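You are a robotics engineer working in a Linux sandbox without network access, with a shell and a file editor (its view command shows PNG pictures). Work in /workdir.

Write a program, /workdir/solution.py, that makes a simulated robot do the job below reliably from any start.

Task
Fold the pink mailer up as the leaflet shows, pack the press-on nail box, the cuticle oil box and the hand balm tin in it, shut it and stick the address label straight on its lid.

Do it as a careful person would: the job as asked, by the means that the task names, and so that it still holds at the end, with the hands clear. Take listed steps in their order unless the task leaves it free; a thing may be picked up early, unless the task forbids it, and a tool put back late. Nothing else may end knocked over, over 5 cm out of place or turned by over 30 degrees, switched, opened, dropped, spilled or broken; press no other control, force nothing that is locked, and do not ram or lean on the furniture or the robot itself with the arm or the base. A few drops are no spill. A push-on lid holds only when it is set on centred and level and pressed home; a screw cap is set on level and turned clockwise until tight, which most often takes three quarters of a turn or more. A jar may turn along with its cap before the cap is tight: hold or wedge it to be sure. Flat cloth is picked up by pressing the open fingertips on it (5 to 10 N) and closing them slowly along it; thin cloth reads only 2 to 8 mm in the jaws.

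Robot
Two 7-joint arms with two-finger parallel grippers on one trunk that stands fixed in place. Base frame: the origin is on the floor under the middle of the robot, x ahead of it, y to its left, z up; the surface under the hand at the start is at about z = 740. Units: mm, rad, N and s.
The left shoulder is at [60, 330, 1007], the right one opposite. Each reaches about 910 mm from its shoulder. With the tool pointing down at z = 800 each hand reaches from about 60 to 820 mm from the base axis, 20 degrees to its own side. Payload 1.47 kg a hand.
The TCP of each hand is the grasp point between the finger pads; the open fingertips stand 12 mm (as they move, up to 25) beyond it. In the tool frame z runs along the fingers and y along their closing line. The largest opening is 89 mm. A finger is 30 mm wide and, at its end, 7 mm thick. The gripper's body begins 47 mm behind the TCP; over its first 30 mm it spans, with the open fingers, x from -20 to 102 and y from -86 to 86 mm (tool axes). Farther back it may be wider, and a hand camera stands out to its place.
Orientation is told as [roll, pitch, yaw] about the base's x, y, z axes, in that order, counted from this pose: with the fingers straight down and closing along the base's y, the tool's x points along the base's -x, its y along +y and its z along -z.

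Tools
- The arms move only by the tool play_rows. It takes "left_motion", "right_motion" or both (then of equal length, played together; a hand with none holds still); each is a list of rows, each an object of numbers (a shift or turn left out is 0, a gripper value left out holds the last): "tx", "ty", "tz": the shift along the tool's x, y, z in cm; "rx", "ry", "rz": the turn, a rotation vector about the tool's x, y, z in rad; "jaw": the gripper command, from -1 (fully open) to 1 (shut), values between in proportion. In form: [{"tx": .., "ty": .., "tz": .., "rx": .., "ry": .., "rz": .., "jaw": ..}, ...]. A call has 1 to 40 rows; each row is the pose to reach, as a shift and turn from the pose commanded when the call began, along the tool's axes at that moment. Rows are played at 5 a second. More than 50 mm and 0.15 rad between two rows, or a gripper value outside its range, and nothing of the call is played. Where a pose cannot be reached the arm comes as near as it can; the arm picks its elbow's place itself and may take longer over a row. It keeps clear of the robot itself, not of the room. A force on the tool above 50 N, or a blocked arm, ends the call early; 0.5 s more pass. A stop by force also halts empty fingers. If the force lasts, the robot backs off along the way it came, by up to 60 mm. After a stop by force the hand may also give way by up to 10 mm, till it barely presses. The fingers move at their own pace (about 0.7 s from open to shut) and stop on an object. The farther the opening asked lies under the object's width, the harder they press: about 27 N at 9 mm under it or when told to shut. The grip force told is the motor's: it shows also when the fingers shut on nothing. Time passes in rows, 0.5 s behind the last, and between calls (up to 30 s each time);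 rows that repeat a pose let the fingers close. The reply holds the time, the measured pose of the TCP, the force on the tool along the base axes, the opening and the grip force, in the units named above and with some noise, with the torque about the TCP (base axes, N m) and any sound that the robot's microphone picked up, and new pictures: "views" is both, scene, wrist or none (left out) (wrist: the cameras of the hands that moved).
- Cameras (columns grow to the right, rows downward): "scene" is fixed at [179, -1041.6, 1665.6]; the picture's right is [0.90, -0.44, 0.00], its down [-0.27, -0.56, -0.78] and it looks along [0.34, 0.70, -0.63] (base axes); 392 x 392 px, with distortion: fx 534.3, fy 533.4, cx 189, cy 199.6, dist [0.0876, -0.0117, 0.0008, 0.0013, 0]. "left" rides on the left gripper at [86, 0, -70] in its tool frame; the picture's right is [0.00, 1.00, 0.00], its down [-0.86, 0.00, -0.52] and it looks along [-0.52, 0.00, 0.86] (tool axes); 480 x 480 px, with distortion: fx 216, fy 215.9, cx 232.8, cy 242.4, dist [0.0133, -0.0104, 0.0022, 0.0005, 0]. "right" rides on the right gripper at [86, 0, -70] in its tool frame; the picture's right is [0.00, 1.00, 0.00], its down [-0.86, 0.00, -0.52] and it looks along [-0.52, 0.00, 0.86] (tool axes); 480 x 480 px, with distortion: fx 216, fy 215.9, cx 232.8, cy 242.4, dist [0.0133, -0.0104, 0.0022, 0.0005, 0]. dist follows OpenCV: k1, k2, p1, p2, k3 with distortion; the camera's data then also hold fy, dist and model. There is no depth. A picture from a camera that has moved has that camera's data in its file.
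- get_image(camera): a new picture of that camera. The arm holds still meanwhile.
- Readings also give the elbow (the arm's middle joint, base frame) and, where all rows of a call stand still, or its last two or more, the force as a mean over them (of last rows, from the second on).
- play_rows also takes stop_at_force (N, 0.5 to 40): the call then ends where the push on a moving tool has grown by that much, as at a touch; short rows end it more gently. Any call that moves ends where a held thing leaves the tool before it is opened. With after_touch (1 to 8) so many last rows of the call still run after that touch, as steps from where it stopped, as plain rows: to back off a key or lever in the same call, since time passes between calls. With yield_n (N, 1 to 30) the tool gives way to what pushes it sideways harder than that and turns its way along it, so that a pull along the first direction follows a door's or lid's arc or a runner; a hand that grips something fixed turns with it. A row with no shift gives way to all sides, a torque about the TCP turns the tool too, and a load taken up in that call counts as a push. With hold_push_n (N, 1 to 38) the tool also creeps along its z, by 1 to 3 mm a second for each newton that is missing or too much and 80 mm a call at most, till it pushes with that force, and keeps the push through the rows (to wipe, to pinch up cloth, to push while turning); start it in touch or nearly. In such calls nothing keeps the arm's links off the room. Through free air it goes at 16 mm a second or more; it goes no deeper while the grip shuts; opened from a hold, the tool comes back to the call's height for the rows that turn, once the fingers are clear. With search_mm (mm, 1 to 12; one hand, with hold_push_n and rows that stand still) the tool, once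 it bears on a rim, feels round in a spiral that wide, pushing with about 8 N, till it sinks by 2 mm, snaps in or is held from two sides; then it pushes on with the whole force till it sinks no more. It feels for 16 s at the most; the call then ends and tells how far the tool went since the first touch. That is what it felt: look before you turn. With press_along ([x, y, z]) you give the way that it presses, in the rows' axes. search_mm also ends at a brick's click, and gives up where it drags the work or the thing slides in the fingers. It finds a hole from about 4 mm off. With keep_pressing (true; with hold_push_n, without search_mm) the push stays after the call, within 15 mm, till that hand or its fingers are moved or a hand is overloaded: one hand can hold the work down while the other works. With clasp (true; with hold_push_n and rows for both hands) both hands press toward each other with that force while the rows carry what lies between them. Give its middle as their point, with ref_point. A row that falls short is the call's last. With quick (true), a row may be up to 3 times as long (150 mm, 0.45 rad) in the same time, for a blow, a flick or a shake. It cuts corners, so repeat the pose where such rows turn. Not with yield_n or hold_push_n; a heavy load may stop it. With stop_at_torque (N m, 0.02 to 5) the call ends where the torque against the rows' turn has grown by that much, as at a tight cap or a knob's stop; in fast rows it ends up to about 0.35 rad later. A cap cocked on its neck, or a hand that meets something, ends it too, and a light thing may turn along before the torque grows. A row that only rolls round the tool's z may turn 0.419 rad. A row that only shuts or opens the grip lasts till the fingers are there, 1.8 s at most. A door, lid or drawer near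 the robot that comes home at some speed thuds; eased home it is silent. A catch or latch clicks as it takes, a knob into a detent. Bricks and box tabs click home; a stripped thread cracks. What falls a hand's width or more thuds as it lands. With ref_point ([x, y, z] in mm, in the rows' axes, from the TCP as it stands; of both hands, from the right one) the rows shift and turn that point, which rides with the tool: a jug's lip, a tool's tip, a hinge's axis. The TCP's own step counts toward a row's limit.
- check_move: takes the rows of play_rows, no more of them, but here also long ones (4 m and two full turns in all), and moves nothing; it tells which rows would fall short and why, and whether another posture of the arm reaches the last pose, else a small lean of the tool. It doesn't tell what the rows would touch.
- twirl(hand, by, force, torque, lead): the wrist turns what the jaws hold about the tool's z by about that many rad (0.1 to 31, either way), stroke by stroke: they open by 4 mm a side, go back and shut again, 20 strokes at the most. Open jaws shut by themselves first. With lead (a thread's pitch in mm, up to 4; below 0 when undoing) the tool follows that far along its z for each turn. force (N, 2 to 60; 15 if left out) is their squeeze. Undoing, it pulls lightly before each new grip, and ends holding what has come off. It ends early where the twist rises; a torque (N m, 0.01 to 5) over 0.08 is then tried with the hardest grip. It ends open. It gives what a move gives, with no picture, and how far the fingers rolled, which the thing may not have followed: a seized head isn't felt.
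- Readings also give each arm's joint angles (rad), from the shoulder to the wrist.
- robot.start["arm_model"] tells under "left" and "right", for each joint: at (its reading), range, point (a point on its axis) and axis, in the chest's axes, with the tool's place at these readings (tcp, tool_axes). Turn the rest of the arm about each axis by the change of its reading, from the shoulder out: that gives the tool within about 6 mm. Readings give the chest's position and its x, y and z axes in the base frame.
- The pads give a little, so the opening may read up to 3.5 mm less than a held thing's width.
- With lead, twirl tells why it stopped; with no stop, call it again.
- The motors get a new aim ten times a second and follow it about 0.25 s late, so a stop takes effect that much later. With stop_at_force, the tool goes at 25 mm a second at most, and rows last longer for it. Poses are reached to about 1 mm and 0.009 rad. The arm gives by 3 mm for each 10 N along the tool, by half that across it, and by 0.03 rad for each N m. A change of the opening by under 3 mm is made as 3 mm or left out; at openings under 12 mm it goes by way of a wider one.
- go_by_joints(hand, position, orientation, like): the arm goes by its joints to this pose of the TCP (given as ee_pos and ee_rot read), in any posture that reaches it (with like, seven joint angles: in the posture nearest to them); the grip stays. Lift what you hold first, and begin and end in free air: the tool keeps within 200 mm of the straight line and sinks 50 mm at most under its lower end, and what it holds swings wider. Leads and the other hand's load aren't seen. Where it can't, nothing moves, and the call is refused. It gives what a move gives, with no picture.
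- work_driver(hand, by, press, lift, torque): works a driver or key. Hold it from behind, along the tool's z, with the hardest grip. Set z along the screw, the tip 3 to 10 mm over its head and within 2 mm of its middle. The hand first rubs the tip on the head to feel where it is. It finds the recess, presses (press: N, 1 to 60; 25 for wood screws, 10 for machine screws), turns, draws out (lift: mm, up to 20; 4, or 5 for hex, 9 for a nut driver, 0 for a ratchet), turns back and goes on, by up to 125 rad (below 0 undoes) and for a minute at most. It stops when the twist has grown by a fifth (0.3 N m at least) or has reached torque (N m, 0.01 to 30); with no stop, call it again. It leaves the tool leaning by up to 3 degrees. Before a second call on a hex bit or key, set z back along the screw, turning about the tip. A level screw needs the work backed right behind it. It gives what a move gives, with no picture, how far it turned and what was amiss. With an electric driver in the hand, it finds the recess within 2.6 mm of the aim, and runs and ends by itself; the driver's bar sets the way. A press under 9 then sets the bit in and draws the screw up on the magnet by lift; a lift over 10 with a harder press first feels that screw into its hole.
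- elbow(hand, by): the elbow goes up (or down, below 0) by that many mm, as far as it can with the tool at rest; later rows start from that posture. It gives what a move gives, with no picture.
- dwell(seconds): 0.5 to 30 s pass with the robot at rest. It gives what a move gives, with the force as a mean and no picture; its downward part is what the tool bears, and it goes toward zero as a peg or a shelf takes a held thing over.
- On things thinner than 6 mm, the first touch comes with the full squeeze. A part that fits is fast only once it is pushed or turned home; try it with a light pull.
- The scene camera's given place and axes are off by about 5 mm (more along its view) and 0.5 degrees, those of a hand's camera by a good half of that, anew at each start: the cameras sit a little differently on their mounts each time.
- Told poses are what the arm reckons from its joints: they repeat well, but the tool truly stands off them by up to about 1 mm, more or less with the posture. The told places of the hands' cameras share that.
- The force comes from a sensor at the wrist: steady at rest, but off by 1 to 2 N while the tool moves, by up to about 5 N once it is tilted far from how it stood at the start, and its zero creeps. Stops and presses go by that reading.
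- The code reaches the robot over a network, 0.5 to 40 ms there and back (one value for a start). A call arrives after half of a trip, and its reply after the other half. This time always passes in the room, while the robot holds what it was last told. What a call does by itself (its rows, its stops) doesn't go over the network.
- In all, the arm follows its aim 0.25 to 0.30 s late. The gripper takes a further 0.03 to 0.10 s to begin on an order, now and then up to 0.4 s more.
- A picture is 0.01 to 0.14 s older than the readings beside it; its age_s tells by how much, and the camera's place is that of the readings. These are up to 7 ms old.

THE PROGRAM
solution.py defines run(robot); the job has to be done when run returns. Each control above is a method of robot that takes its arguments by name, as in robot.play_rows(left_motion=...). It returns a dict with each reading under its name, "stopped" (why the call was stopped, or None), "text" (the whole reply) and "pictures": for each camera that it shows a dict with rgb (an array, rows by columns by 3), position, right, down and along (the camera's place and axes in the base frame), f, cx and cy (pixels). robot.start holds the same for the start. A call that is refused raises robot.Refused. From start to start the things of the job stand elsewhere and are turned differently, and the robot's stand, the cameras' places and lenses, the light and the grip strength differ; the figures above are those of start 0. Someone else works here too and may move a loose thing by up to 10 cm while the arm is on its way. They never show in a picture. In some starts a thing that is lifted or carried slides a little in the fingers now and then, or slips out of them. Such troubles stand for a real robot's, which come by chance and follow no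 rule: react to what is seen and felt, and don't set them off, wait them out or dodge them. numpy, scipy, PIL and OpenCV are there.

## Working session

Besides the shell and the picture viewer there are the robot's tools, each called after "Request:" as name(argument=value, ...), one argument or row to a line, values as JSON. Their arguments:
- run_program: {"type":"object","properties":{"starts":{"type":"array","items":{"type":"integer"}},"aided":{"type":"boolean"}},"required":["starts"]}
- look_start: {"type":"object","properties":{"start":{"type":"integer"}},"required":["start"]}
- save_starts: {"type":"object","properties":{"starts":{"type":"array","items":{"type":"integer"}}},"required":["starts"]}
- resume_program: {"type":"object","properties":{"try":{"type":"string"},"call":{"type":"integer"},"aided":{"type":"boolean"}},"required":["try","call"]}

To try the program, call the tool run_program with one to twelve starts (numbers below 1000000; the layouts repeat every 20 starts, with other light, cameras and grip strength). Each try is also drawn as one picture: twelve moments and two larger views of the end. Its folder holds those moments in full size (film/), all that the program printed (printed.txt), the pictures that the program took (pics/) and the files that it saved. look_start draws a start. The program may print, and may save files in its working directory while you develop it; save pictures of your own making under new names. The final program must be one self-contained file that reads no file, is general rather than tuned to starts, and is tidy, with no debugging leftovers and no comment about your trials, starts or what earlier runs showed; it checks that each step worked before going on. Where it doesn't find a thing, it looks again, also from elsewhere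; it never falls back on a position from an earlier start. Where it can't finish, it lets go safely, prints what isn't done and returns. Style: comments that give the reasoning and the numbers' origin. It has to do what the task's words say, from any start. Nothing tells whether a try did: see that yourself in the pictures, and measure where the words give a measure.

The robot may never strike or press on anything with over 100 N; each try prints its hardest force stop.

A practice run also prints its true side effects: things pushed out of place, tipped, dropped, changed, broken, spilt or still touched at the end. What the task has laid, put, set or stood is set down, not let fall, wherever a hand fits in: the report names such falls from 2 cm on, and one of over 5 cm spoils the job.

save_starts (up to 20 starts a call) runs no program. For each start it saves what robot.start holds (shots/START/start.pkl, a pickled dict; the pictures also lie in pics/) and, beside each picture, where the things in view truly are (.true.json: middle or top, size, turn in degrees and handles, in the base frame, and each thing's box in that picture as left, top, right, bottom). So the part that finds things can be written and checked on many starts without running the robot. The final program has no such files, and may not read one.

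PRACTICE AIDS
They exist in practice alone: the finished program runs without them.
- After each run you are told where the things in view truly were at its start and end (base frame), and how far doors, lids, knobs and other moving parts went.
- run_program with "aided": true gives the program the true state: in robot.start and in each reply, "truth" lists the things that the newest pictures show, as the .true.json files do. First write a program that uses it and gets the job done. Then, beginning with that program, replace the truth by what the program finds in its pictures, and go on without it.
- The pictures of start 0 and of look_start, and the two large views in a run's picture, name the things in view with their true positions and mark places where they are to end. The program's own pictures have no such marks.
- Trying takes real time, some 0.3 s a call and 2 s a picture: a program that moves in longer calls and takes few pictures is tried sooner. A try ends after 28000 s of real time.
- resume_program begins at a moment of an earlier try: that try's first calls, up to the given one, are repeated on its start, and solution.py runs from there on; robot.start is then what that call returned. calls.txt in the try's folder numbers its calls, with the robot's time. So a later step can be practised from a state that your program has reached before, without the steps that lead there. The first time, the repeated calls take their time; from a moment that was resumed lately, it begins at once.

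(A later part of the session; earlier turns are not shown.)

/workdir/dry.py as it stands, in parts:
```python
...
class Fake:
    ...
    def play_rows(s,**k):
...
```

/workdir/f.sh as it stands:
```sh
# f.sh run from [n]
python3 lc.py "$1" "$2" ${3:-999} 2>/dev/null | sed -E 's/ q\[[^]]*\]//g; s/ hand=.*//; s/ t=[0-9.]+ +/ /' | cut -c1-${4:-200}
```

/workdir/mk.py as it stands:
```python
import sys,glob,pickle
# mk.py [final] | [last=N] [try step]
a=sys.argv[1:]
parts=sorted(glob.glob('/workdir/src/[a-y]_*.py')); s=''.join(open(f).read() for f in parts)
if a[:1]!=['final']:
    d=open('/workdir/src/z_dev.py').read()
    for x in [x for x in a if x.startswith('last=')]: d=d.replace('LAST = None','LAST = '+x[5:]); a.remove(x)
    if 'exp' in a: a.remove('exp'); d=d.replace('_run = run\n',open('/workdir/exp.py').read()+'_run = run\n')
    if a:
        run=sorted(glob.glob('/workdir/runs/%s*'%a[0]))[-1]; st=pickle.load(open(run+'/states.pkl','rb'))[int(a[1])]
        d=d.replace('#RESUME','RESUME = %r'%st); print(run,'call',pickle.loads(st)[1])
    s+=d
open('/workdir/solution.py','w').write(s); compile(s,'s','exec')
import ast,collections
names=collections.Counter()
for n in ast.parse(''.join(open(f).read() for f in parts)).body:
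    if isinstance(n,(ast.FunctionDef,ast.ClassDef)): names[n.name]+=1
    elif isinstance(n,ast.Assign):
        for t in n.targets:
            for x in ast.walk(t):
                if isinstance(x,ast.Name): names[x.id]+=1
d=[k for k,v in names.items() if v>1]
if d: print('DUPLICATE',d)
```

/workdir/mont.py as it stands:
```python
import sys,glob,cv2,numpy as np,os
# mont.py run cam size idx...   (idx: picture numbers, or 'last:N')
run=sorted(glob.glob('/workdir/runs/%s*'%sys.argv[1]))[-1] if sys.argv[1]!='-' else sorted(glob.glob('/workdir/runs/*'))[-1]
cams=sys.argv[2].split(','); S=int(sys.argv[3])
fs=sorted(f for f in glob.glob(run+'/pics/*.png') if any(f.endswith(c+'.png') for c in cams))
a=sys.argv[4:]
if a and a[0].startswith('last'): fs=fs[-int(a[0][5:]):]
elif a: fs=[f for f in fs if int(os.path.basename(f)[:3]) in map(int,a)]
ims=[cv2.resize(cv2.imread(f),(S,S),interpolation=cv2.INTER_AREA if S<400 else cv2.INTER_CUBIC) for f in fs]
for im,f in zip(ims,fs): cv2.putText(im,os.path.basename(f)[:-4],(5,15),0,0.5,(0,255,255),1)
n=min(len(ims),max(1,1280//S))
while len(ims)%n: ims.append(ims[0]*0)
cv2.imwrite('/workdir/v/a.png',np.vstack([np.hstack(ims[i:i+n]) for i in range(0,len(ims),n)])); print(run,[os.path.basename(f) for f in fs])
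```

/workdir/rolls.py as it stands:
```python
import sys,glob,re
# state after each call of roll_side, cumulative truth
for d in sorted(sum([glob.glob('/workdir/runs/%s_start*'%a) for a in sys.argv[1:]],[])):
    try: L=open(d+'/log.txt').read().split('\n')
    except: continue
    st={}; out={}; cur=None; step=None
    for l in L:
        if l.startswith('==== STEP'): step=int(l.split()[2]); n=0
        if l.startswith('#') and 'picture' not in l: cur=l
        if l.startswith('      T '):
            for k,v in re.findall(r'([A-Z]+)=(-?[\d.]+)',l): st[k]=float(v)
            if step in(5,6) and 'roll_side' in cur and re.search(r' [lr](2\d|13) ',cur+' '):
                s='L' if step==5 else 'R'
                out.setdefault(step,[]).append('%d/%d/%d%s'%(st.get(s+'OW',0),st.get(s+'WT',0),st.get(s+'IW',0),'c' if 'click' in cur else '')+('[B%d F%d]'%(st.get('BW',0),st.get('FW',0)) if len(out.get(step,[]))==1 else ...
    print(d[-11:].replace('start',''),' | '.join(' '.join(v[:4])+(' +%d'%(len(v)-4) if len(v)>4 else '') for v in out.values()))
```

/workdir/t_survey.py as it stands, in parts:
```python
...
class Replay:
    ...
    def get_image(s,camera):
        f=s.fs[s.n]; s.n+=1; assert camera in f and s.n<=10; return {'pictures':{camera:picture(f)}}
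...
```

Request:
run_program(
  starts=[170,167,117,175],
  aided=true,
)

```text
start 170: the program ran to its end; ended at 312 s after 161 calls; force stops 0; side effects: nail mailer right side is still touched; nail mailer right inner is still touched; picture: runs/098_start170/film.png
truly, at the start (base frame, mm): pink mailer middle [592.0, -117.0, 741.0], turned -112.0 degrees; press-on nail box middle [588.0, 176.0, 748.0], turned -103.0 degrees; pink mailer inside top [596.0, -119.0, 743.0], turned -112.0 degrees; cuticle oil box middle [664.0, 184.0, 750.0], turned -82.0 degrees; hand balm tin middle [737.0, 144.0, 749.0], turned -86.0 degrees; address label middle [656.0, -427.0, 815.0], turned -103.0 degrees; pink mailer right front ear middle [466.0, -197.0, 741.0], turned to -0.0 degrees (shut 90.0, open 0.0); pink mailer right wall top middle [532.0, -266.0, 741.0], turned to 0.0 degrees (shut 90.0, open 0.0); pink mailer right outer wall middle [544.0, -236.0, 741.0], turned to -0.0 degrees (shut 90.0, open 0.0); pink mailer right inner wall middle [520.0, -296.0, 741.0], turned to 0.0 degrees (shut 90.0, open 0.0); pink mailer front wall middle [510.0, -84.0, 741.0], turned to 0.0 degrees (shut 90.0, open 0.0); pink mailer left front ear middle [557.0, 28.0, 741.0], turned to -0.0 degrees (shut 90.0, open 0.0); pink mailer right back ear middle [627.0, -262.0, 741.0], turned to 0.0 degrees (shut 90.0, open 0.0); pink mailer back wall middle [674.0, -150.0, 741.0], turned to -0.0 degrees (shut 90.0, open 0.0); pink mailer left outer wall middle [640.0, 2.0, 741.0], turned to -0.0 degrees (shut 90.0, open 0.0); pink mailer left wall top middle [652.0, 32.0, 741.0], turned to 0.0 degrees (shut 90.0, open 0.0)
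truly, at the end (base frame, mm): pink mailer middle [494.0, 25.0, 742.0], turned -89.0 degrees; press-on nail box middle [588.0, 176.0, 748.0], turned -103.0 degrees; pink mailer inside top [498.0, 25.0, 743.0], turned -89.0 degrees; cuticle oil box middle [664.0, 184.0, 750.0], turned -82.0 degrees; hand balm tin middle [737.0, 144.0, 749.0], turned -86.0 degrees; address label middle [656.0, -427.0, 815.0], turned -103.0 degrees; pink mailer right wall top middle [495.0, -70.0, 801.0], turned to 87.8 degrees (shut 90.0, open 0.0); pink mailer right inner wall middle [495.0, -67.0, 772.0], turned to 92.7 degrees (shut 90.0, open 0.0); pink mailer right outer wall middle [495.0, -73.0, 771.0], turned to 89.6 degrees (shut 90.0, open 0.0); pink mailer right front ear middle [462.0, -70.0, 770.0], turned to 89.5 degrees (shut 90.0, open 0.0); pink mailer right back ear middle [528.0, -69.0, 770.0], turned to 89.5 degrees (shut 90.0, open 0.0); pink mailer left wall top middle [493.0, 121.0, 801.0], turned to 87.4 degrees (shut 90.0, open 0.0); pink mailer left lid wing middle [557.0, 135.0, 859.0], turned to 0.1 degrees (shut 90.0, open 0.0); pink mailer right lid wing middle [559.0, -83.0, 859.0], turned to -0.8 degrees (shut 90.0, open 0.0); pink mailer front wall middle [435.0, 25.0, 771.0], turned to 89.2 degrees (shut 90.0, open 0.0); pink mailer left inner wall middle [493.0, 117.0, 772.0], turned to 91.9 degrees (shut 90.0, open 0.0)
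truly, parts that move: pink mailer right front ear turns from 90 (shut) to 0 (open) degrees: -0 at the start, -0 to 91.5 on the way, 89.5 at the end; pink mailer right wall top turns from 90 (shut) to 0 (open) degrees: 0 at the start, 0 to 99.3 on the way, 87.8 at the end; pink mailer right outer wall turns from 90 (shut) to 0 (open) degrees: -0 at the start, -0 to 90.4 on the way, 89.6 at the end; pink mailer right inner wall turns from 90 (shut) to 0 (open) degrees: 0 at the start, 0 to 100.4 on the way, 92.7 at the end; pink mailer front wall turns from 90 (shut) to 0 (open) degrees: 0 at the start, -27 to 92.3 on the way, 89.2 at the end; pink mailer left front ear turns from 90 (shut) to 0 (open) degrees: -0 at the start, -0 to 90.1 on the way, 89.5 at the end; pink mailer right back ear turns from 90 (shut) to 0 (open) degrees: 0 at the start, 0 to 91.3 on the way, 89.5 at the end; pink mailer back wall turns from 90 (shut) to 0 (open) degrees: -0 at the start, -0 to 137.6 on the way, 88.7 at the end
ENOUGH

start 167: the program ran to its end; ended at 316 s after 160 calls; force stops 0; side effects: nail mailer right side is still touched; nail mailer right inner is still touched; picture: runs/098_start167/film.png
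truly, at the start (base frame, mm): pink mailer middle [506.0, 24.0, 741.0], turned -70.0 degrees; press-on nail box middle [443.0, 340.0, 748.0], turned -18.0 degrees; pink mailer inside top [510.0, 26.0, 743.0], turned -70.0 degrees; cuticle oil box middle [549.0, 312.0, 750.0], turned 112.0 degrees; hand balm tin middle [639.0, 301.0, 749.0], turned -82.0 degrees; address label middle [531.0, -294.0, 815.0], turned -85.0 degrees; pink mailer right front ear middle [466.0, -120.0, 741.0], turned to -0.0 degrees (shut 90.0, open 0.0); pink mailer front wall middle [423.0, -7.0, 741.0], turned to 0.0 degrees (shut 90.0, open 0.0); pink mailer right outer wall middle [551.0, -96.0, 741.0], turned to -0.0 degrees (shut 90.0, open 0.0); pink mailer right wall top middle [562.0, -127.0, 741.0], turned to 0.0 degrees (shut 90.0, open 0.0); pink mailer right inner wall middle [573.0, -157.0, 741.0], turned to 0.0 degrees (shut 90.0, open 0.0); pink mailer left inner wall middle [439.0, 205.0, 741.0], turned to 0.0 degrees (shut 90.0, open 0.0); pink mailer right back ear middle [630.0, -59.0, 741.0], turned to 0.0 degrees (shut 90.0, open 0.0); pink mailer left wall top middle [450.0, 175.0, 741.0], turned to 0.0 degrees (shut 90.0, open 0.0); pink mailer back wall middle [589.0, 55.0, 741.0], turned to -0.0 degrees (shut 90.0, open 0.0); pink mailer left front ear middle [382.0, 107.0, 741.0], turned to -0.0 degrees (shut 90.0, open 0.0)
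truly, at the end (base frame, mm): pink mailer middle [427.0, 47.0, 742.0], turned -90.0 degrees; press-on nail box middle [443.0, 340.0, 748.0], turned -18.0 degrees; pink mailer inside top [431.0, 47.0, 743.0], turned -90.0 degrees; cuticle oil box middle [549.0, 312.0, 750.0], turned 112.0 degrees; hand balm tin middle [639.0, 301.0, 749.0], turned -82.0 degrees; address label middle [531.0, -294.0, 815.0], turned -85.0 degrees; pink mailer right wall top middle [427.0, -48.0, 801.0], turned to 90.3 degrees (shut 90.0, open 0.0); pink mailer right inner wall middle [427.0, -45.0, 771.0], turned to 90.1 degrees (shut 90.0, open 0.0); pink mailer right outer wall middle [427.0, -51.0, 771.0], turned to 89.7 degrees (shut 90.0, open 0.0); pink mailer right front ear middle [394.0, -48.0, 770.0], turned to 89.5 degrees (shut 90.0, open 0.0); pink mailer right back ear middle [460.0, -48.0, 770.0], turned to 89.5 degrees (shut 90.0, open 0.0); pink mailer left wall top middle [427.0, 142.0, 801.0], turned to 85.7 degrees (shut 90.0, open 0.0); pink mailer left inner wall middle [427.0, 138.0, 772.0], turned to 93.6 degrees (shut 90.0, open 0.0); pink mailer left outer wall middle [427.0, 145.0, 771.0], turned to 89.5 degrees (shut 90.0, open 0.0); pink mailer front wall middle [367.0, 47.0, 771.0], turned to 89.2 degrees (shut 90.0, open 0.0); pink mailer left front ear middle [393.0, 142.0, 770.0], turned to 89.5 degrees (shut 90.0, open 0.0)
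truly, parts that move: pink mailer right front ear turns from 90 (shut) to 0 (open) degrees: -0 at the start, -0 to 91.3 on the way, 89.5 at the end; pink mailer front wall turns from 90 (shut) to 0 (open) degrees: 0 at the start, -24.5 to 92.3 on the way, 89.2 at the end; pink mailer right outer wall turns from 90 (shut) to 0 (open) degrees: -0 at the start, -0 to 90.4 on the way, 89.7 at the end; pink mailer right wall top turns from 90 (shut) to 0 (open) degrees: 0 at the start, 0 to 99.2 on the way, 90.3 at the end; pink mailer right inner wall turns from 90 (shut) to 0 (open) degrees: 0 at the start, 0 to 100.3 on the way, 90.1 at the end; pink mailer left inner wall turns from 90 (shut) to 0 (open) degrees: 0 at the start, 0 to 104.3 on the way, 93.6 at the end; pink mailer right back ear turns from 90 (shut) to 0 (open) degrees: 0 at the start, 0 to 91.2 on the way, 89.5 at the end; pink mailer left wall top turns from 90 (shut) to 0 (open) degrees: 0 at the start, 0 to 98.1 on the way, 85.7 at the end
ENOUGH

start 117: the program ran to its end; ended at 314 s after 160 calls; force stops 0; side effects: nail mailer right side is still touched; nail mailer right inner is still touched; picture: runs/098_start117/film.png
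truly, at the start (base frame, mm): pink mailer middle [560.0, 21.0, 741.0], turned -110.0 degrees; press-on nail box middle [499.0, 339.0, 748.0], turned 12.0 degrees; pink mailer inside top [563.0, 20.0, 743.0], turned -110.0 degrees; cuticle oil box middle [620.0, 318.0, 750.0], turned -110.0 degrees; hand balm tin middle [706.0, 291.0, 749.0], turned -79.0 degrees; address label middle [602.0, -306.0, 815.0], turned -78.0 degrees; pink mailer left inner wall middle [625.0, 203.0, 741.0], turned to 0.0 degrees (shut 90.0, open 0.0); pink mailer left front ear middle [519.0, 164.0, 741.0], turned to -0.0 degrees (shut 90.0, open 0.0); pink mailer left wall top middle [614.0, 172.0, 741.0], turned to 0.0 degrees (shut 90.0, open 0.0); pink mailer left outer wall middle [603.0, 141.0, 741.0], turned to -0.0 degrees (shut 90.0, open 0.0); pink mailer right front ear middle [437.0, -63.0, 741.0], turned to -0.0 degrees (shut 90.0, open 0.0); pink mailer right inner wall middle [494.0, -161.0, 741.0], turned to 0.0 degrees (shut 90.0, open 0.0); pink mailer right wall top middle [505.0, -130.0, 741.0], turned to 0.0 degrees (shut 90.0, open 0.0); pink mailer right outer wall middle [516.0, -100.0, 741.0], turned to -0.0 degrees (shut 90.0, open 0.0); pink mailer front wall middle [477.0, 51.0, 741.0], turned to 0.0 degrees (shut 90.0, open 0.0); pink mailer left back ear middle [683.0, 105.0, 741.0], turned to 0.0 degrees (shut 90.0, open 0.0)
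truly, at the end (base frame, mm): pink mailer middle [451.0, 41.0, 742.0], turned -90.0 degrees; press-on nail box middle [499.0, 339.0, 748.0], turned 12.0 degrees; pink mailer inside top [455.0, 41.0, 743.0], turned -90.0 degrees; cuticle oil box middle [620.0, 318.0, 750.0], turned -110.0 degrees; hand balm tin middle [706.0, 291.0, 749.0], turned -79.0 degrees; address label middle [602.0, -306.0, 815.0], turned -78.0 degrees; pink mailer right wall top middle [451.0, -54.0, 801.0], turned to 88.1 degrees (shut 90.0, open 0.0); pink mailer right inner wall middle [451.0, -51.0, 772.0], turned to 92.4 degrees (shut 90.0, open 0.0); pink mailer right outer wall middle [451.0, -58.0, 771.0], turned to 89.8 degrees (shut 90.0, open 0.0); pink mailer right front ear middle [418.0, -55.0, 770.0], turned to 89.6 degrees (shut 90.0, open 0.0); pink mailer right back ear middle [484.0, -54.0, 770.0], turned to 89.6 degrees (shut 90.0, open 0.0); pink mailer left wall top middle [450.0, 136.0, 801.0], turned to 85.1 degrees (shut 90.0, open 0.0); pink mailer right lid wing middle [515.0, -68.0, 859.0], turned to -1.0 degrees (shut 90.0, open 0.0); pink mailer front wall middle [391.0, 40.0, 771.0], turned to 89.2 degrees (shut 90.0, open 0.0); pink mailer left inner wall middle [450.0, 132.0, 772.0], turned to 94.1 degrees (shut 90.0, open 0.0); pink mailer left outer wall middle [450.0, 139.0, 771.0], turned to 89.5 degrees (shut 90.0, open 0.0)
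truly, parts that move: pink mailer left inner wall turns from 90 (shut) to 0 (open) degrees: 0 at the start, 0 to 100.7 on the way, 94.1 at the end; pink mailer left front ear turns from 90 (shut) to 0 (open) degrees: -0 at the start, -0 to 90.1 on the way, 89.5 at the end; pink mailer left wall top turns from 90 (shut) to 0 (open) degrees: 0 at the start, 0 to 98.2 on the way, 85.1 at the end; pink mailer left outer wall turns from 90 (shut) to 0 (open) degrees: -0 at the start, -1.7 to 90.5 on the way, 89.5 at the end; pink mailer right front ear turns from 90 (shut) to 0 (open) degrees: -0 at the start, -0 to 91.2 on the way, 89.6 at the end; pink mailer right inner wall turns from 90 (shut) to 0 (open) degrees: 0 at the start, 0 to 100.3 on the way, 92.4 at the end; pink mailer right wall top turns from 90 (shut) to 0 (open) degrees: 0 at the start, 0 to 99.3 on the way, 88.1 at the end; pink mailer right outer wall turns from 90 (shut) to 0 (open) degrees: -0 at the start, -0 to 90.4 on the way, 89.8 at the end
ENOUGH

start 175: the program ran to its end; ended at 313 s after 160 calls; force stops 0; side effects: nail mailer right side is still touched; nail mailer right inner is still touched; picture: runs/098_start175/film.png
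truly, at the start (base frame, mm): pink mailer middle [562.0, -9.0, 741.0], turned -59.0 degrees; press-on nail box middle [519.0, 304.0, 748.0], turned 7.0 degrees; pink mailer inside top [565.0, -7.0, 743.0], turned -59.0 degrees; cuticle oil box middle [632.0, 285.0, 750.0], turned -88.0 degrees; hand balm tin middle [695.0, 259.0, 749.0], turned -85.0 degrees; address label middle [556.0, -308.0, 815.0], turned -80.0 degrees; pink mailer front wall middle [486.0, -54.0, 741.0], turned to 0.0 degrees (shut 90.0, open 0.0); pink mailer left front ear middle [424.0, 50.0, 741.0], turned to -0.0 degrees (shut 90.0, open 0.0); pink mailer left inner wall middle [462.0, 157.0, 741.0], turned to 0.0 degrees (shut 90.0, open 0.0); pink mailer left wall top middle [479.0, 129.0, 741.0], turned to 0.0 degrees (shut 90.0, open 0.0); pink mailer right front ear middle [550.0, -157.0, 741.0], turned to -0.0 degrees (shut 90.0, open 0.0); pink mailer left outer wall middle [496.0, 101.0, 741.0], turned to -0.0 degrees (shut 90.0, open 0.0); pink mailer left back ear middle [574.0, 140.0, 741.0], turned to 0.0 degrees (shut 90.0, open 0.0); pink mailer right outer wall middle [628.0, -118.0, 741.0], turned to -0.0 degrees (shut 90.0, open 0.0); pink mailer right wall top middle [645.0, -146.0, 741.0], turned to 0.0 degrees (shut 90.0, open 0.0); pink mailer back wall middle [638.0, 37.0, 741.0], turned to -0.0 degrees (shut 90.0, open 0.0)
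truly, at the end (base frame, mm): pink mailer middle [449.0, 39.0, 742.0], turned -90.0 degrees; press-on nail box middle [520.0, 309.0, 748.0], turned 2.0 degrees; pink mailer inside top [453.0, 39.0, 743.0], turned -90.0 degrees; cuticle oil box middle [632.0, 285.0, 750.0], turned -88.0 degrees; hand balm tin middle [695.0, 259.0, 749.0], turned -85.0 degrees; address label middle [556.0, -308.0, 815.0], turned -80.0 degrees; pink mailer right wall top middle [449.0, -56.0, 801.0], turned to 87.0 degrees (shut 90.0, open 0.0); pink mailer right inner wall middle [449.0, -53.0, 772.0], turned to 93.4 degrees (shut 90.0, open 0.0); pink mailer right outer wall middle [449.0, -60.0, 771.0], turned to 89.7 degrees (shut 90.0, open 0.0); pink mailer right front ear middle [416.0, -56.0, 770.0], turned to 89.5 degrees (shut 90.0, open 0.0); pink mailer right back ear middle [482.0, -56.0, 770.0], turned to 89.5 degrees (shut 90.0, open 0.0); pink mailer left wall top middle [450.0, 134.0, 801.0], turned to 86.7 degrees (shut 90.0, open 0.0); pink mailer left lid wing middle [515.0, 147.0, 859.0], turned to 0.1 degrees (shut 90.0, open 0.0); pink mailer right lid wing middle [515.0, -70.0, 859.0], turned to -0.9 degrees (shut 90.0, open 0.0); pink mailer front wall middle [390.0, 39.0, 771.0], turned to 89.1 degrees (shut 90.0, open 0.0); pink mailer left inner wall middle [450.0, 130.0, 772.0], turned to 92.6 degrees (shut 90.0, open 0.0)
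truly, parts that move: pink mailer front wall turns from 90 (shut) to 0 (open) degrees: 0 at the start, -23.3 to 92.3 on the way, 89.1 at the end; pink mailer left front ear turns from 90 (shut) to 0 (open) degrees: -0 at the start, -0 to 90.1 on the way, 89.5 at the end; pink mailer left inner wall turns from 90 (shut) to 0 (open) degrees: 0 at the start, 0 to 100.2 on the way, 92.6 at the end; pink mailer left wall top turns from 90 (shut) to 0 (open) degrees: 0 at the start, 0 to 98.7 on the way, 86.7 at the end; pink mailer right front ear turns from 90 (shut) to 0 (open) degrees: -0 at the start, -0 to 91.9 on the way, 89.5 at the end; pink mailer left outer wall turns from 90 (shut) to 0 (open) degrees: -0 at the start, -1.9 to 90.4 on the way, 89.5 at the end; pink mailer left back ear turns from 90 (shut) to 0 (open) degrees: 0 at the start, -0.1 to 90 on the way, 89.5 at the end; pink mailer right outer wall turns from 90 (shut) to 0 (open) degrees: -0 at the start, -0 to 90.4 on the way, 89.7 at the end
ENOUGH
```

```bash
cd /workdir; python3 rolls.py 098; for s in 170 167 117 175; do sh f.sh 098_$s "==== STEP 5" 30 190 | grep "r39\|r17 push\|r13 push\|stop_at_force=4\|FIT.*back=[89]" | cut -c1-190; echo; done
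```

```text
98_117 46/49/5 88/98/58[B89 F86] 88/84/76 89/78/100 | 47/48/5 90/99/55[B88 F87] 88/92/63 89/78/100
98_167 46/49/4 89/98/61[B89 F86] 89/70/104 89/76/102 | 47/49/5 90/99/54[B87 F86] 88/95/59 89/78/100
98_170 46/49/5 90/99/56[B89 F86] 88/88/71 89/78/100 | 46/49/4 90/99/55[B88 F86] 88/95/60 89/78/100
98_175 46/48/5 90/98/56[B89 F86] 88/83/75 89/78/100 | 46/49/5 90/99/56[B87 F87] 88/82/75 89/78/100
#112 square_walls:1106 r39 stop_at_force=36  |l[436 -74 799] F[4 -1 0] w3.5/21 |r[497 -207 768] F[-3 -4 27] w3.2/21 T BW=92.3 FW=92.3 RBE=91.3 RFE=91.5 (494 -113 742 -89 0)
#113 square_walls:1111 r17 push=38  |l[435 -74 799] F[0 3 0] w3.2/21 |r[497 -207 768] F[-4 -3 31] w3.2/22 T BW=92.0 FW=89.8 RBE=91.2 RFE=91.4 (495 -113 742 -89 0)
#114 square_walls:1116 r13 push=35  |r[500 -207 768] F[-11 -5 37] w3.2/22 T BW=91.9 FW=88.3 RFE=91.3 (496 -113 742 -89 1)
FIT pink mailer agree 483 like 0.99 [0.99, 0.98] x=495.1 y=-112.8 yaw=-89.5 back=91.0 lid=-11.9 ERR [-0.9  1.2  0.5]
FIT pink mailer agree 435 like 0.98 [0.99, 0.98] x=495.3 y=-111.6 yaw=-89.9 back=89.4 lid=-8.3 front=88.0 ERR [-0.7  2.4  0.1]
#130 roll_side:1169 l12 stop_at_force=4  |l[480 112 767] F[0 0 0] w0.0/19 T LOW=2.1 RBE=90.0 RFE=89.7

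#111 square_walls:1106 r39 stop_at_force=36  |l[364 -24 798] F[4 -1 -2] w3.6/19 |r[422 -158 769] F[-2 -4 30] w3.1/19 T BW=92.3 FW=92.3 RBE=91.0 RFE=91.1 (421 -64 742 -90 0)
#112 square_walls:1111 r17 push=38  |l[362 -23 799] F[1 2 -2] w3.1/19 |r[422 -157 768] F[-3 -4 33] w3.1/19 T BW=92.1 FW=89.8 RBE=91.1 RFE=91.2
#113 square_walls:1116 r13 push=35  |r[425 -157 768] F[-7 -4 36] w3.1/19 T BW=91.9 FW=88.4 RBE=91.2 RFE=91.3 (422 -63 742 -90 0)
FIT pink mailer agree 558 like 1.0 [1.0, 1.0] x=422.4 y=-64.3 yaw=-90.4 back=88.7 lid=-9.9 ERR [ 0.4  0.7 -0.4]
FIT pink mailer agree 525 like 0.99 [1.0, 0.99] x=425.0 y=-62.8 yaw=-91.9 back=87.7 lid=-7.6 front=88.1 ERR [0.  1.2 0.1]
#129 roll_side:1169 l12 stop_at_force=4  |l[418 162 767] F[1 0 0] w0.0/18 T RBE=89.2 (423 -65 752 -91 6)

#111 square_walls:1106 r39 stop_at_force=36  |l[392 -38 799] F[3 0 -1] w3.6/18 |r[451 -173 768] F[-2 -4 29] w3.2/18 T BW=92.3 FW=92.2 RBE=91.0 RFE=91.1 (449 -79 742 -90 0)
#112 square_walls:1111 r17 push=38  |l[391 -37 799] F[-1 3 0] w3.2/18 |r[451 -173 768] F[-2 -2 33] w3.2/18 T BW=91.9 FW=89.9 RBE=91.3 RFE=91.2 (450 -78 742 -90 0)
#113 square_walls:1116 r13 push=35  |r[454 -173 768] F[-6 -3 34] w3.2/18 T FW=88.4 RBE=91.1 RFE=91.1 (451 -78 742 -90 0)
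FIT pink mailer agree 489 like 0.99 [0.99, 0.98] x=450.3 y=-77.7 yaw=-90.0 back=89.3 lid=-9.4 ERR [ 0.3  1.3 -0. ]
FIT pink mailer agree 453 like 0.99 [0.99, 0.98] x=451.4 y=-76.6 yaw=-90.7 back=88.5 lid=-7.2 front=87.9 ERR [-0.6  1.4  0.3]
#129 roll_side:1169 l12 stop_at_force=4  |l[439 148 767] F[1 1 0] w0.0/17 T LOW=1.9 RBE=89.3 (451 -79 752 -91 6)

#111 square_walls:1106 r39 stop_at_force=36  |l[391 15 798] F[4 -3 -4] w3.6/26 |r[452 -116 771] F[-3 -2 30] w3.2/25 T BW=91.4 FW=92.3 RBE=91.7 RFE=91.9 (449 -23 743 -89 1)
#112 square_walls:1111 r17 push=38  |l[390 15 798] F[0 1 -4] w3.2/25 |r[452 -116 768] F[-4 -3 33] w3.2/25 T BW=92.3 FW=90.1 RBE=91.1 RFE=91.4 (450 -22 743 -89 1)
#113 square_walls:1116 r13 push=35  |l[391 16 799] F[0 4 -5] w2.8/25 |r[455 -116 768] F[-8 -5 37] w3.2/25 T BW=91.9 FW=88.8 RFE=91.3
FIT pink mailer agree 537 like 0.99 [1.0, 0.99] x=451.0 y=-24.2 yaw=-90.4 back=90.0 lid=-11.3 ERR [-0.  -0.2 -0.4]
FIT pink mailer agree 573 like 1.0 [1.0, 0.99] x=452.0 y=-23.2 yaw=-91.2 back=88.3 lid=-8.7 front=88.0 ERR [ 0.  -0.2 -0.2]
#129 roll_side:1169 l12 stop_at_force=4  |l[442 201 768] F[0 1 -1] w0.0/22 T BW=90.1 LOW=2.8 RBE=89.2 RFE=89.2 ROW=5.8 (451 -24 751 -90 6)
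```

```bash
cd /workdir; sed -n 808,841p runs/091_start175/log.txt | grep "^#" | sed -E 's/carry_out:[0-9]+\///' | cut -c1-120; cat > solution.py <<'E'
def run(robot):
    robot.get_image(camera="left")
    robot.play_rows(left_motion=[{"tz": 4}, {"tz": 8}, {"tz": 12}, {"tz": 15}])
    robot.get_image(camera="left")
E
```

```text
#292 pack_goods:1390/pack:1374 t=510.8  l2  
#293 pack_goods:1395/inspect:778/fly:246 t=512.2  l4  
#294 picture left
#295 picture right
#296 pack_goods:1390/pack:1365/hover:771/fly:246 t=513.8  l4  
#297 pack_goods:1390/pack:1367/pick:1267/locate:1257/fly:246 t=515.7  l3  
#298 picture left
#299 pack_goods:1390/pack:1367/pick:1267/locate:1257/fly:246 t=517.1  l4  
#300 picture left
#301 pack_goods:1390/pack:1367/pick:1267/locate:1257/fly:246 t=518.2  l2  
#302 picture left
```

Request:
resume_program(
  try="091_start175",
  call=300,
  aided=true,
)

```text
start 175: the program ran to its end; ended at 523 s after 3 calls; force stops 0; side effects: no balm was dropped, not set down; hand balm tin was let fall 7 cm into its place; picture: runs/099_start175/film.png
truly, at the start (base frame, mm): pink mailer middle [562.0, -9.0, 741.0], turned -59.0 degrees; press-on nail box middle [519.0, 304.0, 748.0], turned 7.0 degrees; pink mailer inside top [565.0, -7.0, 743.0], turned -59.0 degrees; cuticle oil box middle [632.0, 285.0, 750.0], turned -88.0 degrees; hand balm tin middle [695.0, 259.0, 749.0], turned -85.0 degrees; address label middle [556.0, -308.0, 815.0], turned -80.0 degrees; pink mailer front wall middle [486.0, -54.0, 741.0], turned to 0.0 degrees (shut 90.0, open 0.0); pink mailer left front ear middle [424.0, 50.0, 741.0], turned to -0.0 degrees (shut 90.0, open 0.0); pink mailer left inner wall middle [462.0, 157.0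, 741.0], turned to 0.0 degrees (shut 90.0, open 0.0); pink mailer left wall top middle [479.0, 129.0, 741.0], turned to 0.0 degrees (shut 90.0, open 0.0); pink mailer right front ear middle [550.0, -157.0, 741.0], turned to -0.0 degrees (shut 90.0, open 0.0); pink mailer left outer wall middle [496.0, 101.0, 741.0], turned to -0.0 degrees (shut 90.0, open 0.0); pink mailer left back ear middle [574.0, 140.0, 741.0], turned to 0.0 degrees (shut 90.0, open 0.0); pink mailer right outer wall middle [628.0, -118.0, 741.0], turned to -0.0 degrees (shut 90.0, open 0.0); pink mailer right wall top middle [645.0, -146.0, 741.0], turned to 0.0 degrees (shut 90.0, open 0.0); pink mailer back wall middle [638.0, 37.0, 741.0], turned to -0.0 degrees (shut 90.0, open 0.0)
truly, at the end (base frame, mm): pink mailer middle [454.0, -40.0, 741.0], turned -90.0 degrees; press-on nail box middle [464.0, 8.0, 751.0], turned -6.0 degrees; pink mailer inside top [458.0, -40.0, 743.0], turned -90.0 degrees; cuticle oil box middle [464.0, -31.0, 753.0], turned -6.0 degrees; hand balm tin middle [447.0, 69.0, 765.0], turned 0.0 degrees; address label middle [556.0, -308.0, 815.0], turned -80.0 degrees; pink mailer left lid wing middle [520.0, 69.0, 859.0], turned to 0.0 degrees (shut 90.0, open 0.0); pink mailer right lid wing middle [519.0, -149.0, 859.0], turned to -1.4 degrees (shut 90.0, open 0.0); pink mailer left wall top middle [454.0, 56.0, 801.0], turned to 88.7 degrees (shut 90.0, open 0.0); pink mailer left outer wall middle [454.0, 59.0, 771.0], turned to 89.5 degrees (shut 90.0, open 0.0); pink mailer right wall top middle [453.0, -135.0, 801.0], turned to 86.0 degrees (shut 90.0, open 0.0); pink mailer left back ear middle [487.0, 55.0, 770.0], turned to 89.5 degrees (shut 90.0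, open 0.0); pink mailer left inner wall middle [454.0, 52.0, 772.0], turned to 90.6 degrees (shut 90.0, open 0.0); pink mailer left front ear middle [421.0, 56.0, 770.0], turned to 89.5 degrees (shut 90.0, open 0.0); pink mailer right outer wall middle [453.0, -138.0, 771.0], turned to 89.5 degrees (shut 90.0, open 0.0); label feeder middle [606.0, -299.0, 777.0], turned -80.0 degrees
truly, parts that move: pink mailer front wall turns from 90 (shut) to 0 (open) degrees: 0 at the start, -23.3 to 92 on the way, 89.4 at the end; pink mailer left front ear turns from 90 (shut) to 0 (open) degrees: -0 at the start, -0 to 90.1 on the way, 89.5 at the end; pink mailer left inner wall turns from 90 (shut) to 0 (open) degrees: 0 at the start, 0 to 100.2 on the way, 90.6 at the end; pink mailer left wall top turns from 90 (shut) to 0 (open) degrees: 0 at the start, 0 to 99.1 on the way, 88.7 at the end; pink mailer right front ear turns from 90 (shut) to 0 (open) degrees: -0 at the start, -0 to 91.6 on the way, 89.5 at the end; pink mailer left outer wall turns from 90 (shut) to 0 (open) degrees: -0 at the start, -1.6 to 90.4 on the way, 89.5 at the end; pink mailer left back ear turns from 90 (shut) to 0 (open) degrees: 0 at the start, 0 to 90.1 on the way, 89.5 at the end; pink mailer right outer wall turns from 90 (shut) to 0 (open) degrees: -0 at the start, -0 to 90.4 on the way, 89.5 at the end
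```

```bash
cd /workdir; python3 mont.py - left 600 last:2
```

```text
/workdir/runs/099_start175 ['344_left.png', '346_left.png']
```

View /workdir/v/a.png

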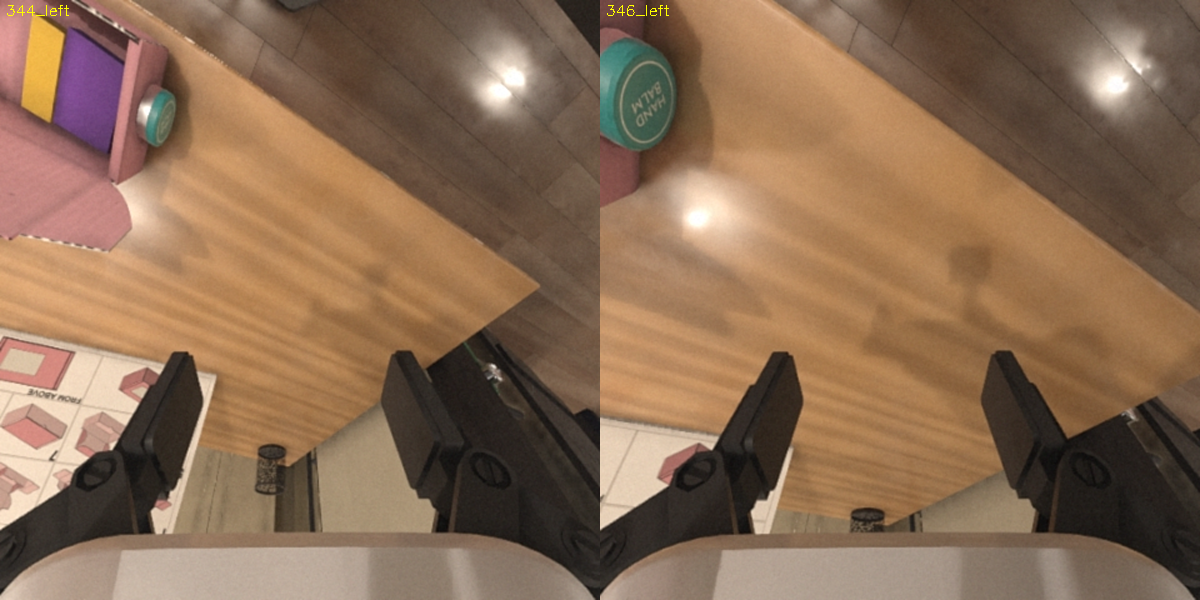

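```bash
cd /workdir; python3 mk.py final; rm -rf src_100; cp -r src src_100; wc -l solution.py
```

```text
1754 solution.py
```

Request:
run_program(
  starts=[180,181,182,183,184,185,186,187,188,189],
  aided=false,
)

```text
start 180: the program ran to its end; ended at 610 s after 341 calls; force stops 0; side effects: none; picture: runs/100_start180/film.png
truly, at the start (base frame, mm): pink mailer middle [543.0, -113.0, 741.0], turned -74.0 degrees; press-on nail box middle [511.0, 213.0, 748.0], turned -100.0 degrees; pink mailer inside top [546.0, -112.0, 743.0], turned -74.0 degrees; cuticle oil box middle [623.0, 210.0, 750.0], turned 48.0 degrees; hand balm tin middle [696.0, 126.0, 749.0], turned -86.0 degrees; address label middle [532.0, -436.0, 815.0], turned -99.0 degrees; pink mailer front wall middle [458.0, -138.0, 741.0], turned to 0.0 degrees (shut 90.0, open 0.0); pink mailer right front ear middle [493.0, -254.0, 741.0], turned to -0.0 degrees (shut 90.0, open 0.0); pink mailer right outer wall middle [579.0, -236.0, 741.0], turned to -0.0 degrees (shut 90.0, open 0.0); pink mailer right wall top middle [588.0, -267.0, 741.0], turned to 0.0 degrees (shut 90.0, open 0.0); pink mailer left front ear middle [425.0, -21.0, 741.0], turned to -0.0 degrees (shut 90.0, open 0.0); pink mailer right inner wall middle [597.0, -298.0, 741.0], turned to 0.0 degrees (shut 90.0, open 0.0); pink mailer left outer wall middle [507.0, 10.0, 741.0], turned to -0.0 degrees (shut 90.0, open 0.0); pink mailer back wall middle [628.0, -88.0, 741.0], turned to -0.0 degrees (shut 90.0, open 0.0); pink mailer right back ear middle [660.0, -205.0, 741.0], turned to 0.0 degrees (shut 90.0, open 0.0); label feeder middle [583.0, -443.0, 777.0], turned -99.0 degrees
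truly, at the end (base frame, mm): pink mailer middle [453.0, -116.0, 741.0], turned -90.0 degrees; address label middle [455.0, -139.0, 800.0], turned -90.0 degrees; label feeder middle [583.0, -443.0, 777.0], turned -99.0 degrees; pink mailer right wall top middle [453.0, -212.0, 801.0], turned to 88.1 degrees (shut 90.0, open 0.0); pink mailer left wall top middle [453.0, -21.0, 801.0], turned to 85.9 degrees (shut 90.0, open 0.0); pink mailer right outer wall middle [453.0, -215.0, 771.0], turned to 89.5 degrees (shut 90.0, open 0.0); pink mailer left outer wall middle [453.0, -18.0, 771.0], turned to 89.5 degrees (shut 90.0, open 0.0); pink mailer right inner wall middle [453.0, -208.0, 772.0], turned to 91.2 degrees (shut 90.0, open 0.0); pink mailer left inner wall middle [453.0, -25.0, 772.0], turned to 93.4 degrees (shut 90.0, open 0.0); pink mailer left lid wing middle [453.0, -30.0, 776.0], turned to 92.1 degrees (shut 90.0, open 0.0); pink mailer lid middle [454.0, -116.0, 798.0], turned to 91.4 degrees (shut 90.0, open 0.0); pink mailer front wall middle [394.0, -117.0, 771.0], turned to 89.4 degrees (shut 90.0, open 0.0); pink mailer tuck flap middle [397.0, -117.0, 770.0], turned to 88.1 degrees (shut 90.0, open 0.0); pink mailer back wall middle [511.0, -116.0, 771.0], turned to 90.9 degrees (shut 90.0, open 0.0)
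truly, parts that move: pink mailer front wall turns from 90 (shut) to 0 (open) degrees: 0 at the start, -23.3 to 92.3 on the way, 89.4 at the end; pink mailer right front ear turns from 90 (shut) to 0 (open) degrees: -0 at the start, -0 to 91.8 on the way, 89.5 at the end; pink mailer right outer wall turns from 90 (shut) to 0 (open) degrees: -0 at the start, -0 to 90.4 on the way, 89.5 at the end; pink mailer right wall top turns from 90 (shut) to 0 (open) degrees: 0 at the start, 0 to 98.9 on the way, 88.1 at the end; pink mailer left front ear turns from 90 (shut) to 0 (open) degrees: -0 at the start, -0 to 90.1 on the way, 89.5 at the end; pink mailer right inner wall turns from 90 (shut) to 0 (open) degrees: 0 at the start, 0 to 100.4 on the way, 91.2 at the end; pink mailer left outer wall turns from 90 (shut) to 0 (open) degrees: -0 at the start, -2.1 to 90.5 on the way, 89.5 at the end; pink mailer back wall turns from 90 (shut) to 0 (open) degrees: -0 at the start, -0 to 137.8 on the way, 90.9 at the end

start 181: the program ran to its end; ended at 566 s after 301 calls; force stops 0; side effects: none; picture: runs/100_start181/film.png
truly, at the start (base frame, mm): pink mailer middle [591.0, -167.0, 741.0], turned -109.0 degrees; press-on nail box middle [573.0, 176.0, 748.0], turned 54.0 degrees; pink mailer inside top [595.0, -168.0, 743.0], turned -109.0 degrees; cuticle oil box middle [668.0, 158.0, 750.0], turned -67.0 degrees; hand balm tin middle [765.0, 102.0, 749.0], turned -95.0 degrees; address label middle [614.0, -435.0, 815.0], turned -96.0 degrees; pink mailer right front ear middle [469.0, -252.0, 741.0], turned to -0.0 degrees (shut 90.0, open 0.0); pink mailer front wall middle [508.0, -137.0, 741.0], turned to 0.0 degrees (shut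 90.0, open 0.0); pink mailer right outer wall middle [549.0, -287.0, 741.0], turned to -0.0 degrees (shut 90.0, open 0.0); pink mailer right wall top middle [538.0, -318.0, 741.0], turned to 0.0 degrees (shut 90.0, open 0.0); pink mailer right inner wall middle [527.0, -349.0, 741.0], turned to 0.0 degrees (shut 90.0, open 0.0); pink mailer left front ear middle [549.0, -23.0, 741.0], turned to -0.0 degrees (shut 90.0, open 0.0); pink mailer right back ear middle [634.0, -310.0, 741.0], turned to 0.0 degrees (shut 90.0, open 0.0); pink mailer back wall middle [675.0, -196.0, 741.0], turned to -0.0 degrees (shut 90.0, open 0.0)
truly, at the end (base frame, mm): pink mailer middle [497.0, -159.0, 741.0], turned -89.0 degrees; address label middle [499.0, -179.0, 800.0], turned -90.0 degrees; pink mailer right wall top middle [498.0, -255.0, 801.0], turned to 86.3 degrees (shut 90.0, open 0.0); pink mailer left wall top middle [496.0, -64.0, 801.0], turned to 87.6 degrees (shut 90.0, open 0.0); label feeder middle [664.0, -440.0, 777.0], turned -96.0 degrees; pink mailer right outer wall middle [498.0, -258.0, 771.0], turned to 89.5 degrees (shut 90.0, open 0.0); pink mailer left outer wall middle [496.0, -61.0, 771.0], turned to 89.5 degrees (shut 90.0, open 0.0); pink mailer right inner wall middle [498.0, -251.0, 772.0], turned to 93.0 degrees (shut 90.0, open 0.0); pink mailer left lid wing middle [496.0, -73.0, 776.0], turned to 91.6 degrees (shut 90.0, open 0.0); pink mailer left inner wall middle [496.0, -68.0, 772.0], turned to 91.7 degrees (shut 90.0, open 0.0); pink mailer lid middle [497.0, -159.0, 798.0], turned to 91.2 degrees (shut 90.0, open 0.0); pink mailer front wall middle [437.0, -160.0, 771.0], turned to 89.3 degrees (shut 90.0, open 0.0); pink mailer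 tuck flap middle [440.0, -160.0, 770.0], turned to 88.4 degrees (shut 90.0, open 0.0); pink mailer back wall middle [555.0, -159.0, 771.0], turned to 91.1 degrees (shut 90.0, open 0.0)
truly, parts that move: pink mailer right front ear turns from 90 (shut) to 0 (open) degrees: -0 at the start, -0 to 91.3 on the way, 89.5 at the end; pink mailer front wall turns from 90 (shut) to 0 (open) degrees: 0 at the start, -22.9 to 92.2 on the way, 89.3 at the end; pink mailer right outer wall turns from 90 (shut) to 0 (open) degrees: -0 at the start, -0 to 90.4 on the way, 89.5 at the end; pink mailer right wall top turns from 90 (shut) to 0 (open) degrees: 0 at the start, 0 to 98.3 on the way, 86.3 at the end; pink mailer right inner wall turns from 90 (shut) to 0 (open) degrees: 0 at the start, 0 to 100.5 on the way, 93 at the end; pink mailer left front ear turns from 90 (shut) to 0 (open) degrees: -0 at the start, -0 to 90.1 on the way, 89.5 at the end; pink mailer right back ear turns from 90 (shut) to 0 (open) degrees: 0 at the start, 0 to 91.1 on the way, 89.5 at the end; pink mailer back wall turns from 90 (shut) to 0 (open) degrees: -0 at the start, -0 to 137.8 on the way, 91.1 at the end

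start 182: the program ran to its end; ended at 605 s after 324 calls; force stops 0; side effects: none; picture: runs/100_start182/film.png
truly, at the start (base frame, mm): pink mailer middle [489.0, -63.0, 741.0], turned -96.0 degrees; press-on nail box middle [468.0, 258.0, 748.0], turned -52.0 degrees; pink mailer inside top [493.0, -63.0, 743.0], turned -96.0 degrees; cuticle oil box middle [557.0, 268.0, 750.0], turned -105.0 degrees; hand balm tin middle [640.0, 169.0, 749.0], turned -104.0 degrees; address label middle [481.0, -393.0, 815.0], turned -83.0 degrees; pink mailer right front ear middle [390.0, -174.0, 741.0], turned to -0.0 degrees (shut 90.0, open 0.0); pink mailer right outer wall middle [477.0, -190.0, 741.0], turned to -0.0 degrees (shut 90.0, open 0.0); pink mailer right wall top middle [473.0, -223.0, 741.0], turned to 0.0 degrees (shut 90.0, open 0.0); pink mailer right inner wall middle [470.0, -255.0, 741.0], turned to 0.0 degrees (shut 90.0, open 0.0); pink mailer front wall middle [402.0, -54.0, 741.0], turned to 0.0 degrees (shut 90.0, open 0.0); pink mailer right back ear middle [564.0, -192.0, 741.0], turned to 0.0 degrees (shut 90.0, open 0.0); pink mailer left front ear middle [415.0, 67.0, 741.0], turned to -0.0 degrees (shut 90.0, open 0.0); pink mailer back wall middle [578.0, -72.0, 741.0], turned to -0.0 degrees (shut 90.0, open 0.0); pink mailer left inner wall middle [509.0, 130.0, 741.0], turned to 0.0 degrees (shut 90.0, open 0.0); pink mailer left wall top middle [506.0, 97.0, 741.0], turned to 0.0 degrees (shut 90.0, open 0.0)
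truly, at the end (base frame, mm): pink mailer middle [405.0, -73.0, 741.0], turned -91.0 degrees; address label middle [406.0, -94.0, 801.0], turned -91.0 degrees; label feeder middle [531.0, -387.0, 777.0], turned -83.0 degrees; pink mailer right wall top middle [404.0, -168.0, 801.0], turned to 84.7 degrees (shut 90.0, open 0.0); pink mailer left wall top middle [406.0, 22.0, 801.0], turned to 85.2 degrees (shut 90.0, open 0.0); pink mailer right outer wall middle [404.0, -171.0, 771.0], turned to 89.6 degrees (shut 90.0, open 0.0); pink mailer left outer wall middle [406.0, 26.0, 771.0], turned to 89.5 degrees (shut 90.0, open 0.0); pink mailer right inner wall middle [404.0, -164.0, 772.0], turned to 94.6 degrees (shut 90.0, open 0.0); pink mailer left inner wall middle [406.0, 18.0, 772.0], turned to 94.1 degrees (shut 90.0, open 0.0); pink mailer left lid wing middle [406.0, 14.0, 777.0], turned to 91.3 degrees (shut 90.0, open 0.0); pink mailer right lid wing middle [404.0, -155.0, 777.0], turned to 103.2 degrees (shut 90.0, open 0.0); pink mailer lid middle [405.0, -73.0, 798.0], turned to 91.1 degrees (shut 90.0, open 0.0); pink mailer front wall middle [346.0, -72.0, 771.0], turned to 89.3 degrees (shut 90.0, open 0.0); pink mailer tuck flap middle [349.0, -72.0, 770.0], turned to 88.5 degrees (shut 90.0, open 0.0); pink mailer back wall middle [463.0, -74.0, 771.0], turned to 91.1 degrees (shut 90.0, open 0.0)
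truly, parts that move: pink mailer right front ear turns from 90 (shut) to 0 (open) degrees: -0 at the start, -0 to 91 on the way, 89.5 at the end; pink mailer right outer wall turns from 90 (shut) to 0 (open) degrees: -0 at the start, -0 to 90.4 on the way, 89.6 at the end; pink mailer right wall top turns from 90 (shut) to 0 (open) degrees: 0 at the start, 0 to 99.3 on the way, 84.7 at the end; pink mailer right inner wall turns from 90 (shut) to 0 (open) degrees: 0 at the start, 0 to 101 on the way, 94.6 at the end; pink mailer front wall turns from 90 (shut) to 0 (open) degrees: 0 at the start, -23.1 to 92.3 on the way, 89.3 at the end; pink mailer right back ear turns from 90 (shut) to 0 (open) degrees: 0 at the start, 0 to 91 on the way, 89.5 at the end; pink mailer left front ear turns from 90 (shut) to 0 (open) degrees: -0 at the start, -0 to 90.1 on the way, 89.5 at the end; pink mailer back wall turns from 90 (shut) to 0 (open) degrees: -0 at the start, -0 to 137.8 on the way, 91.1 at the end

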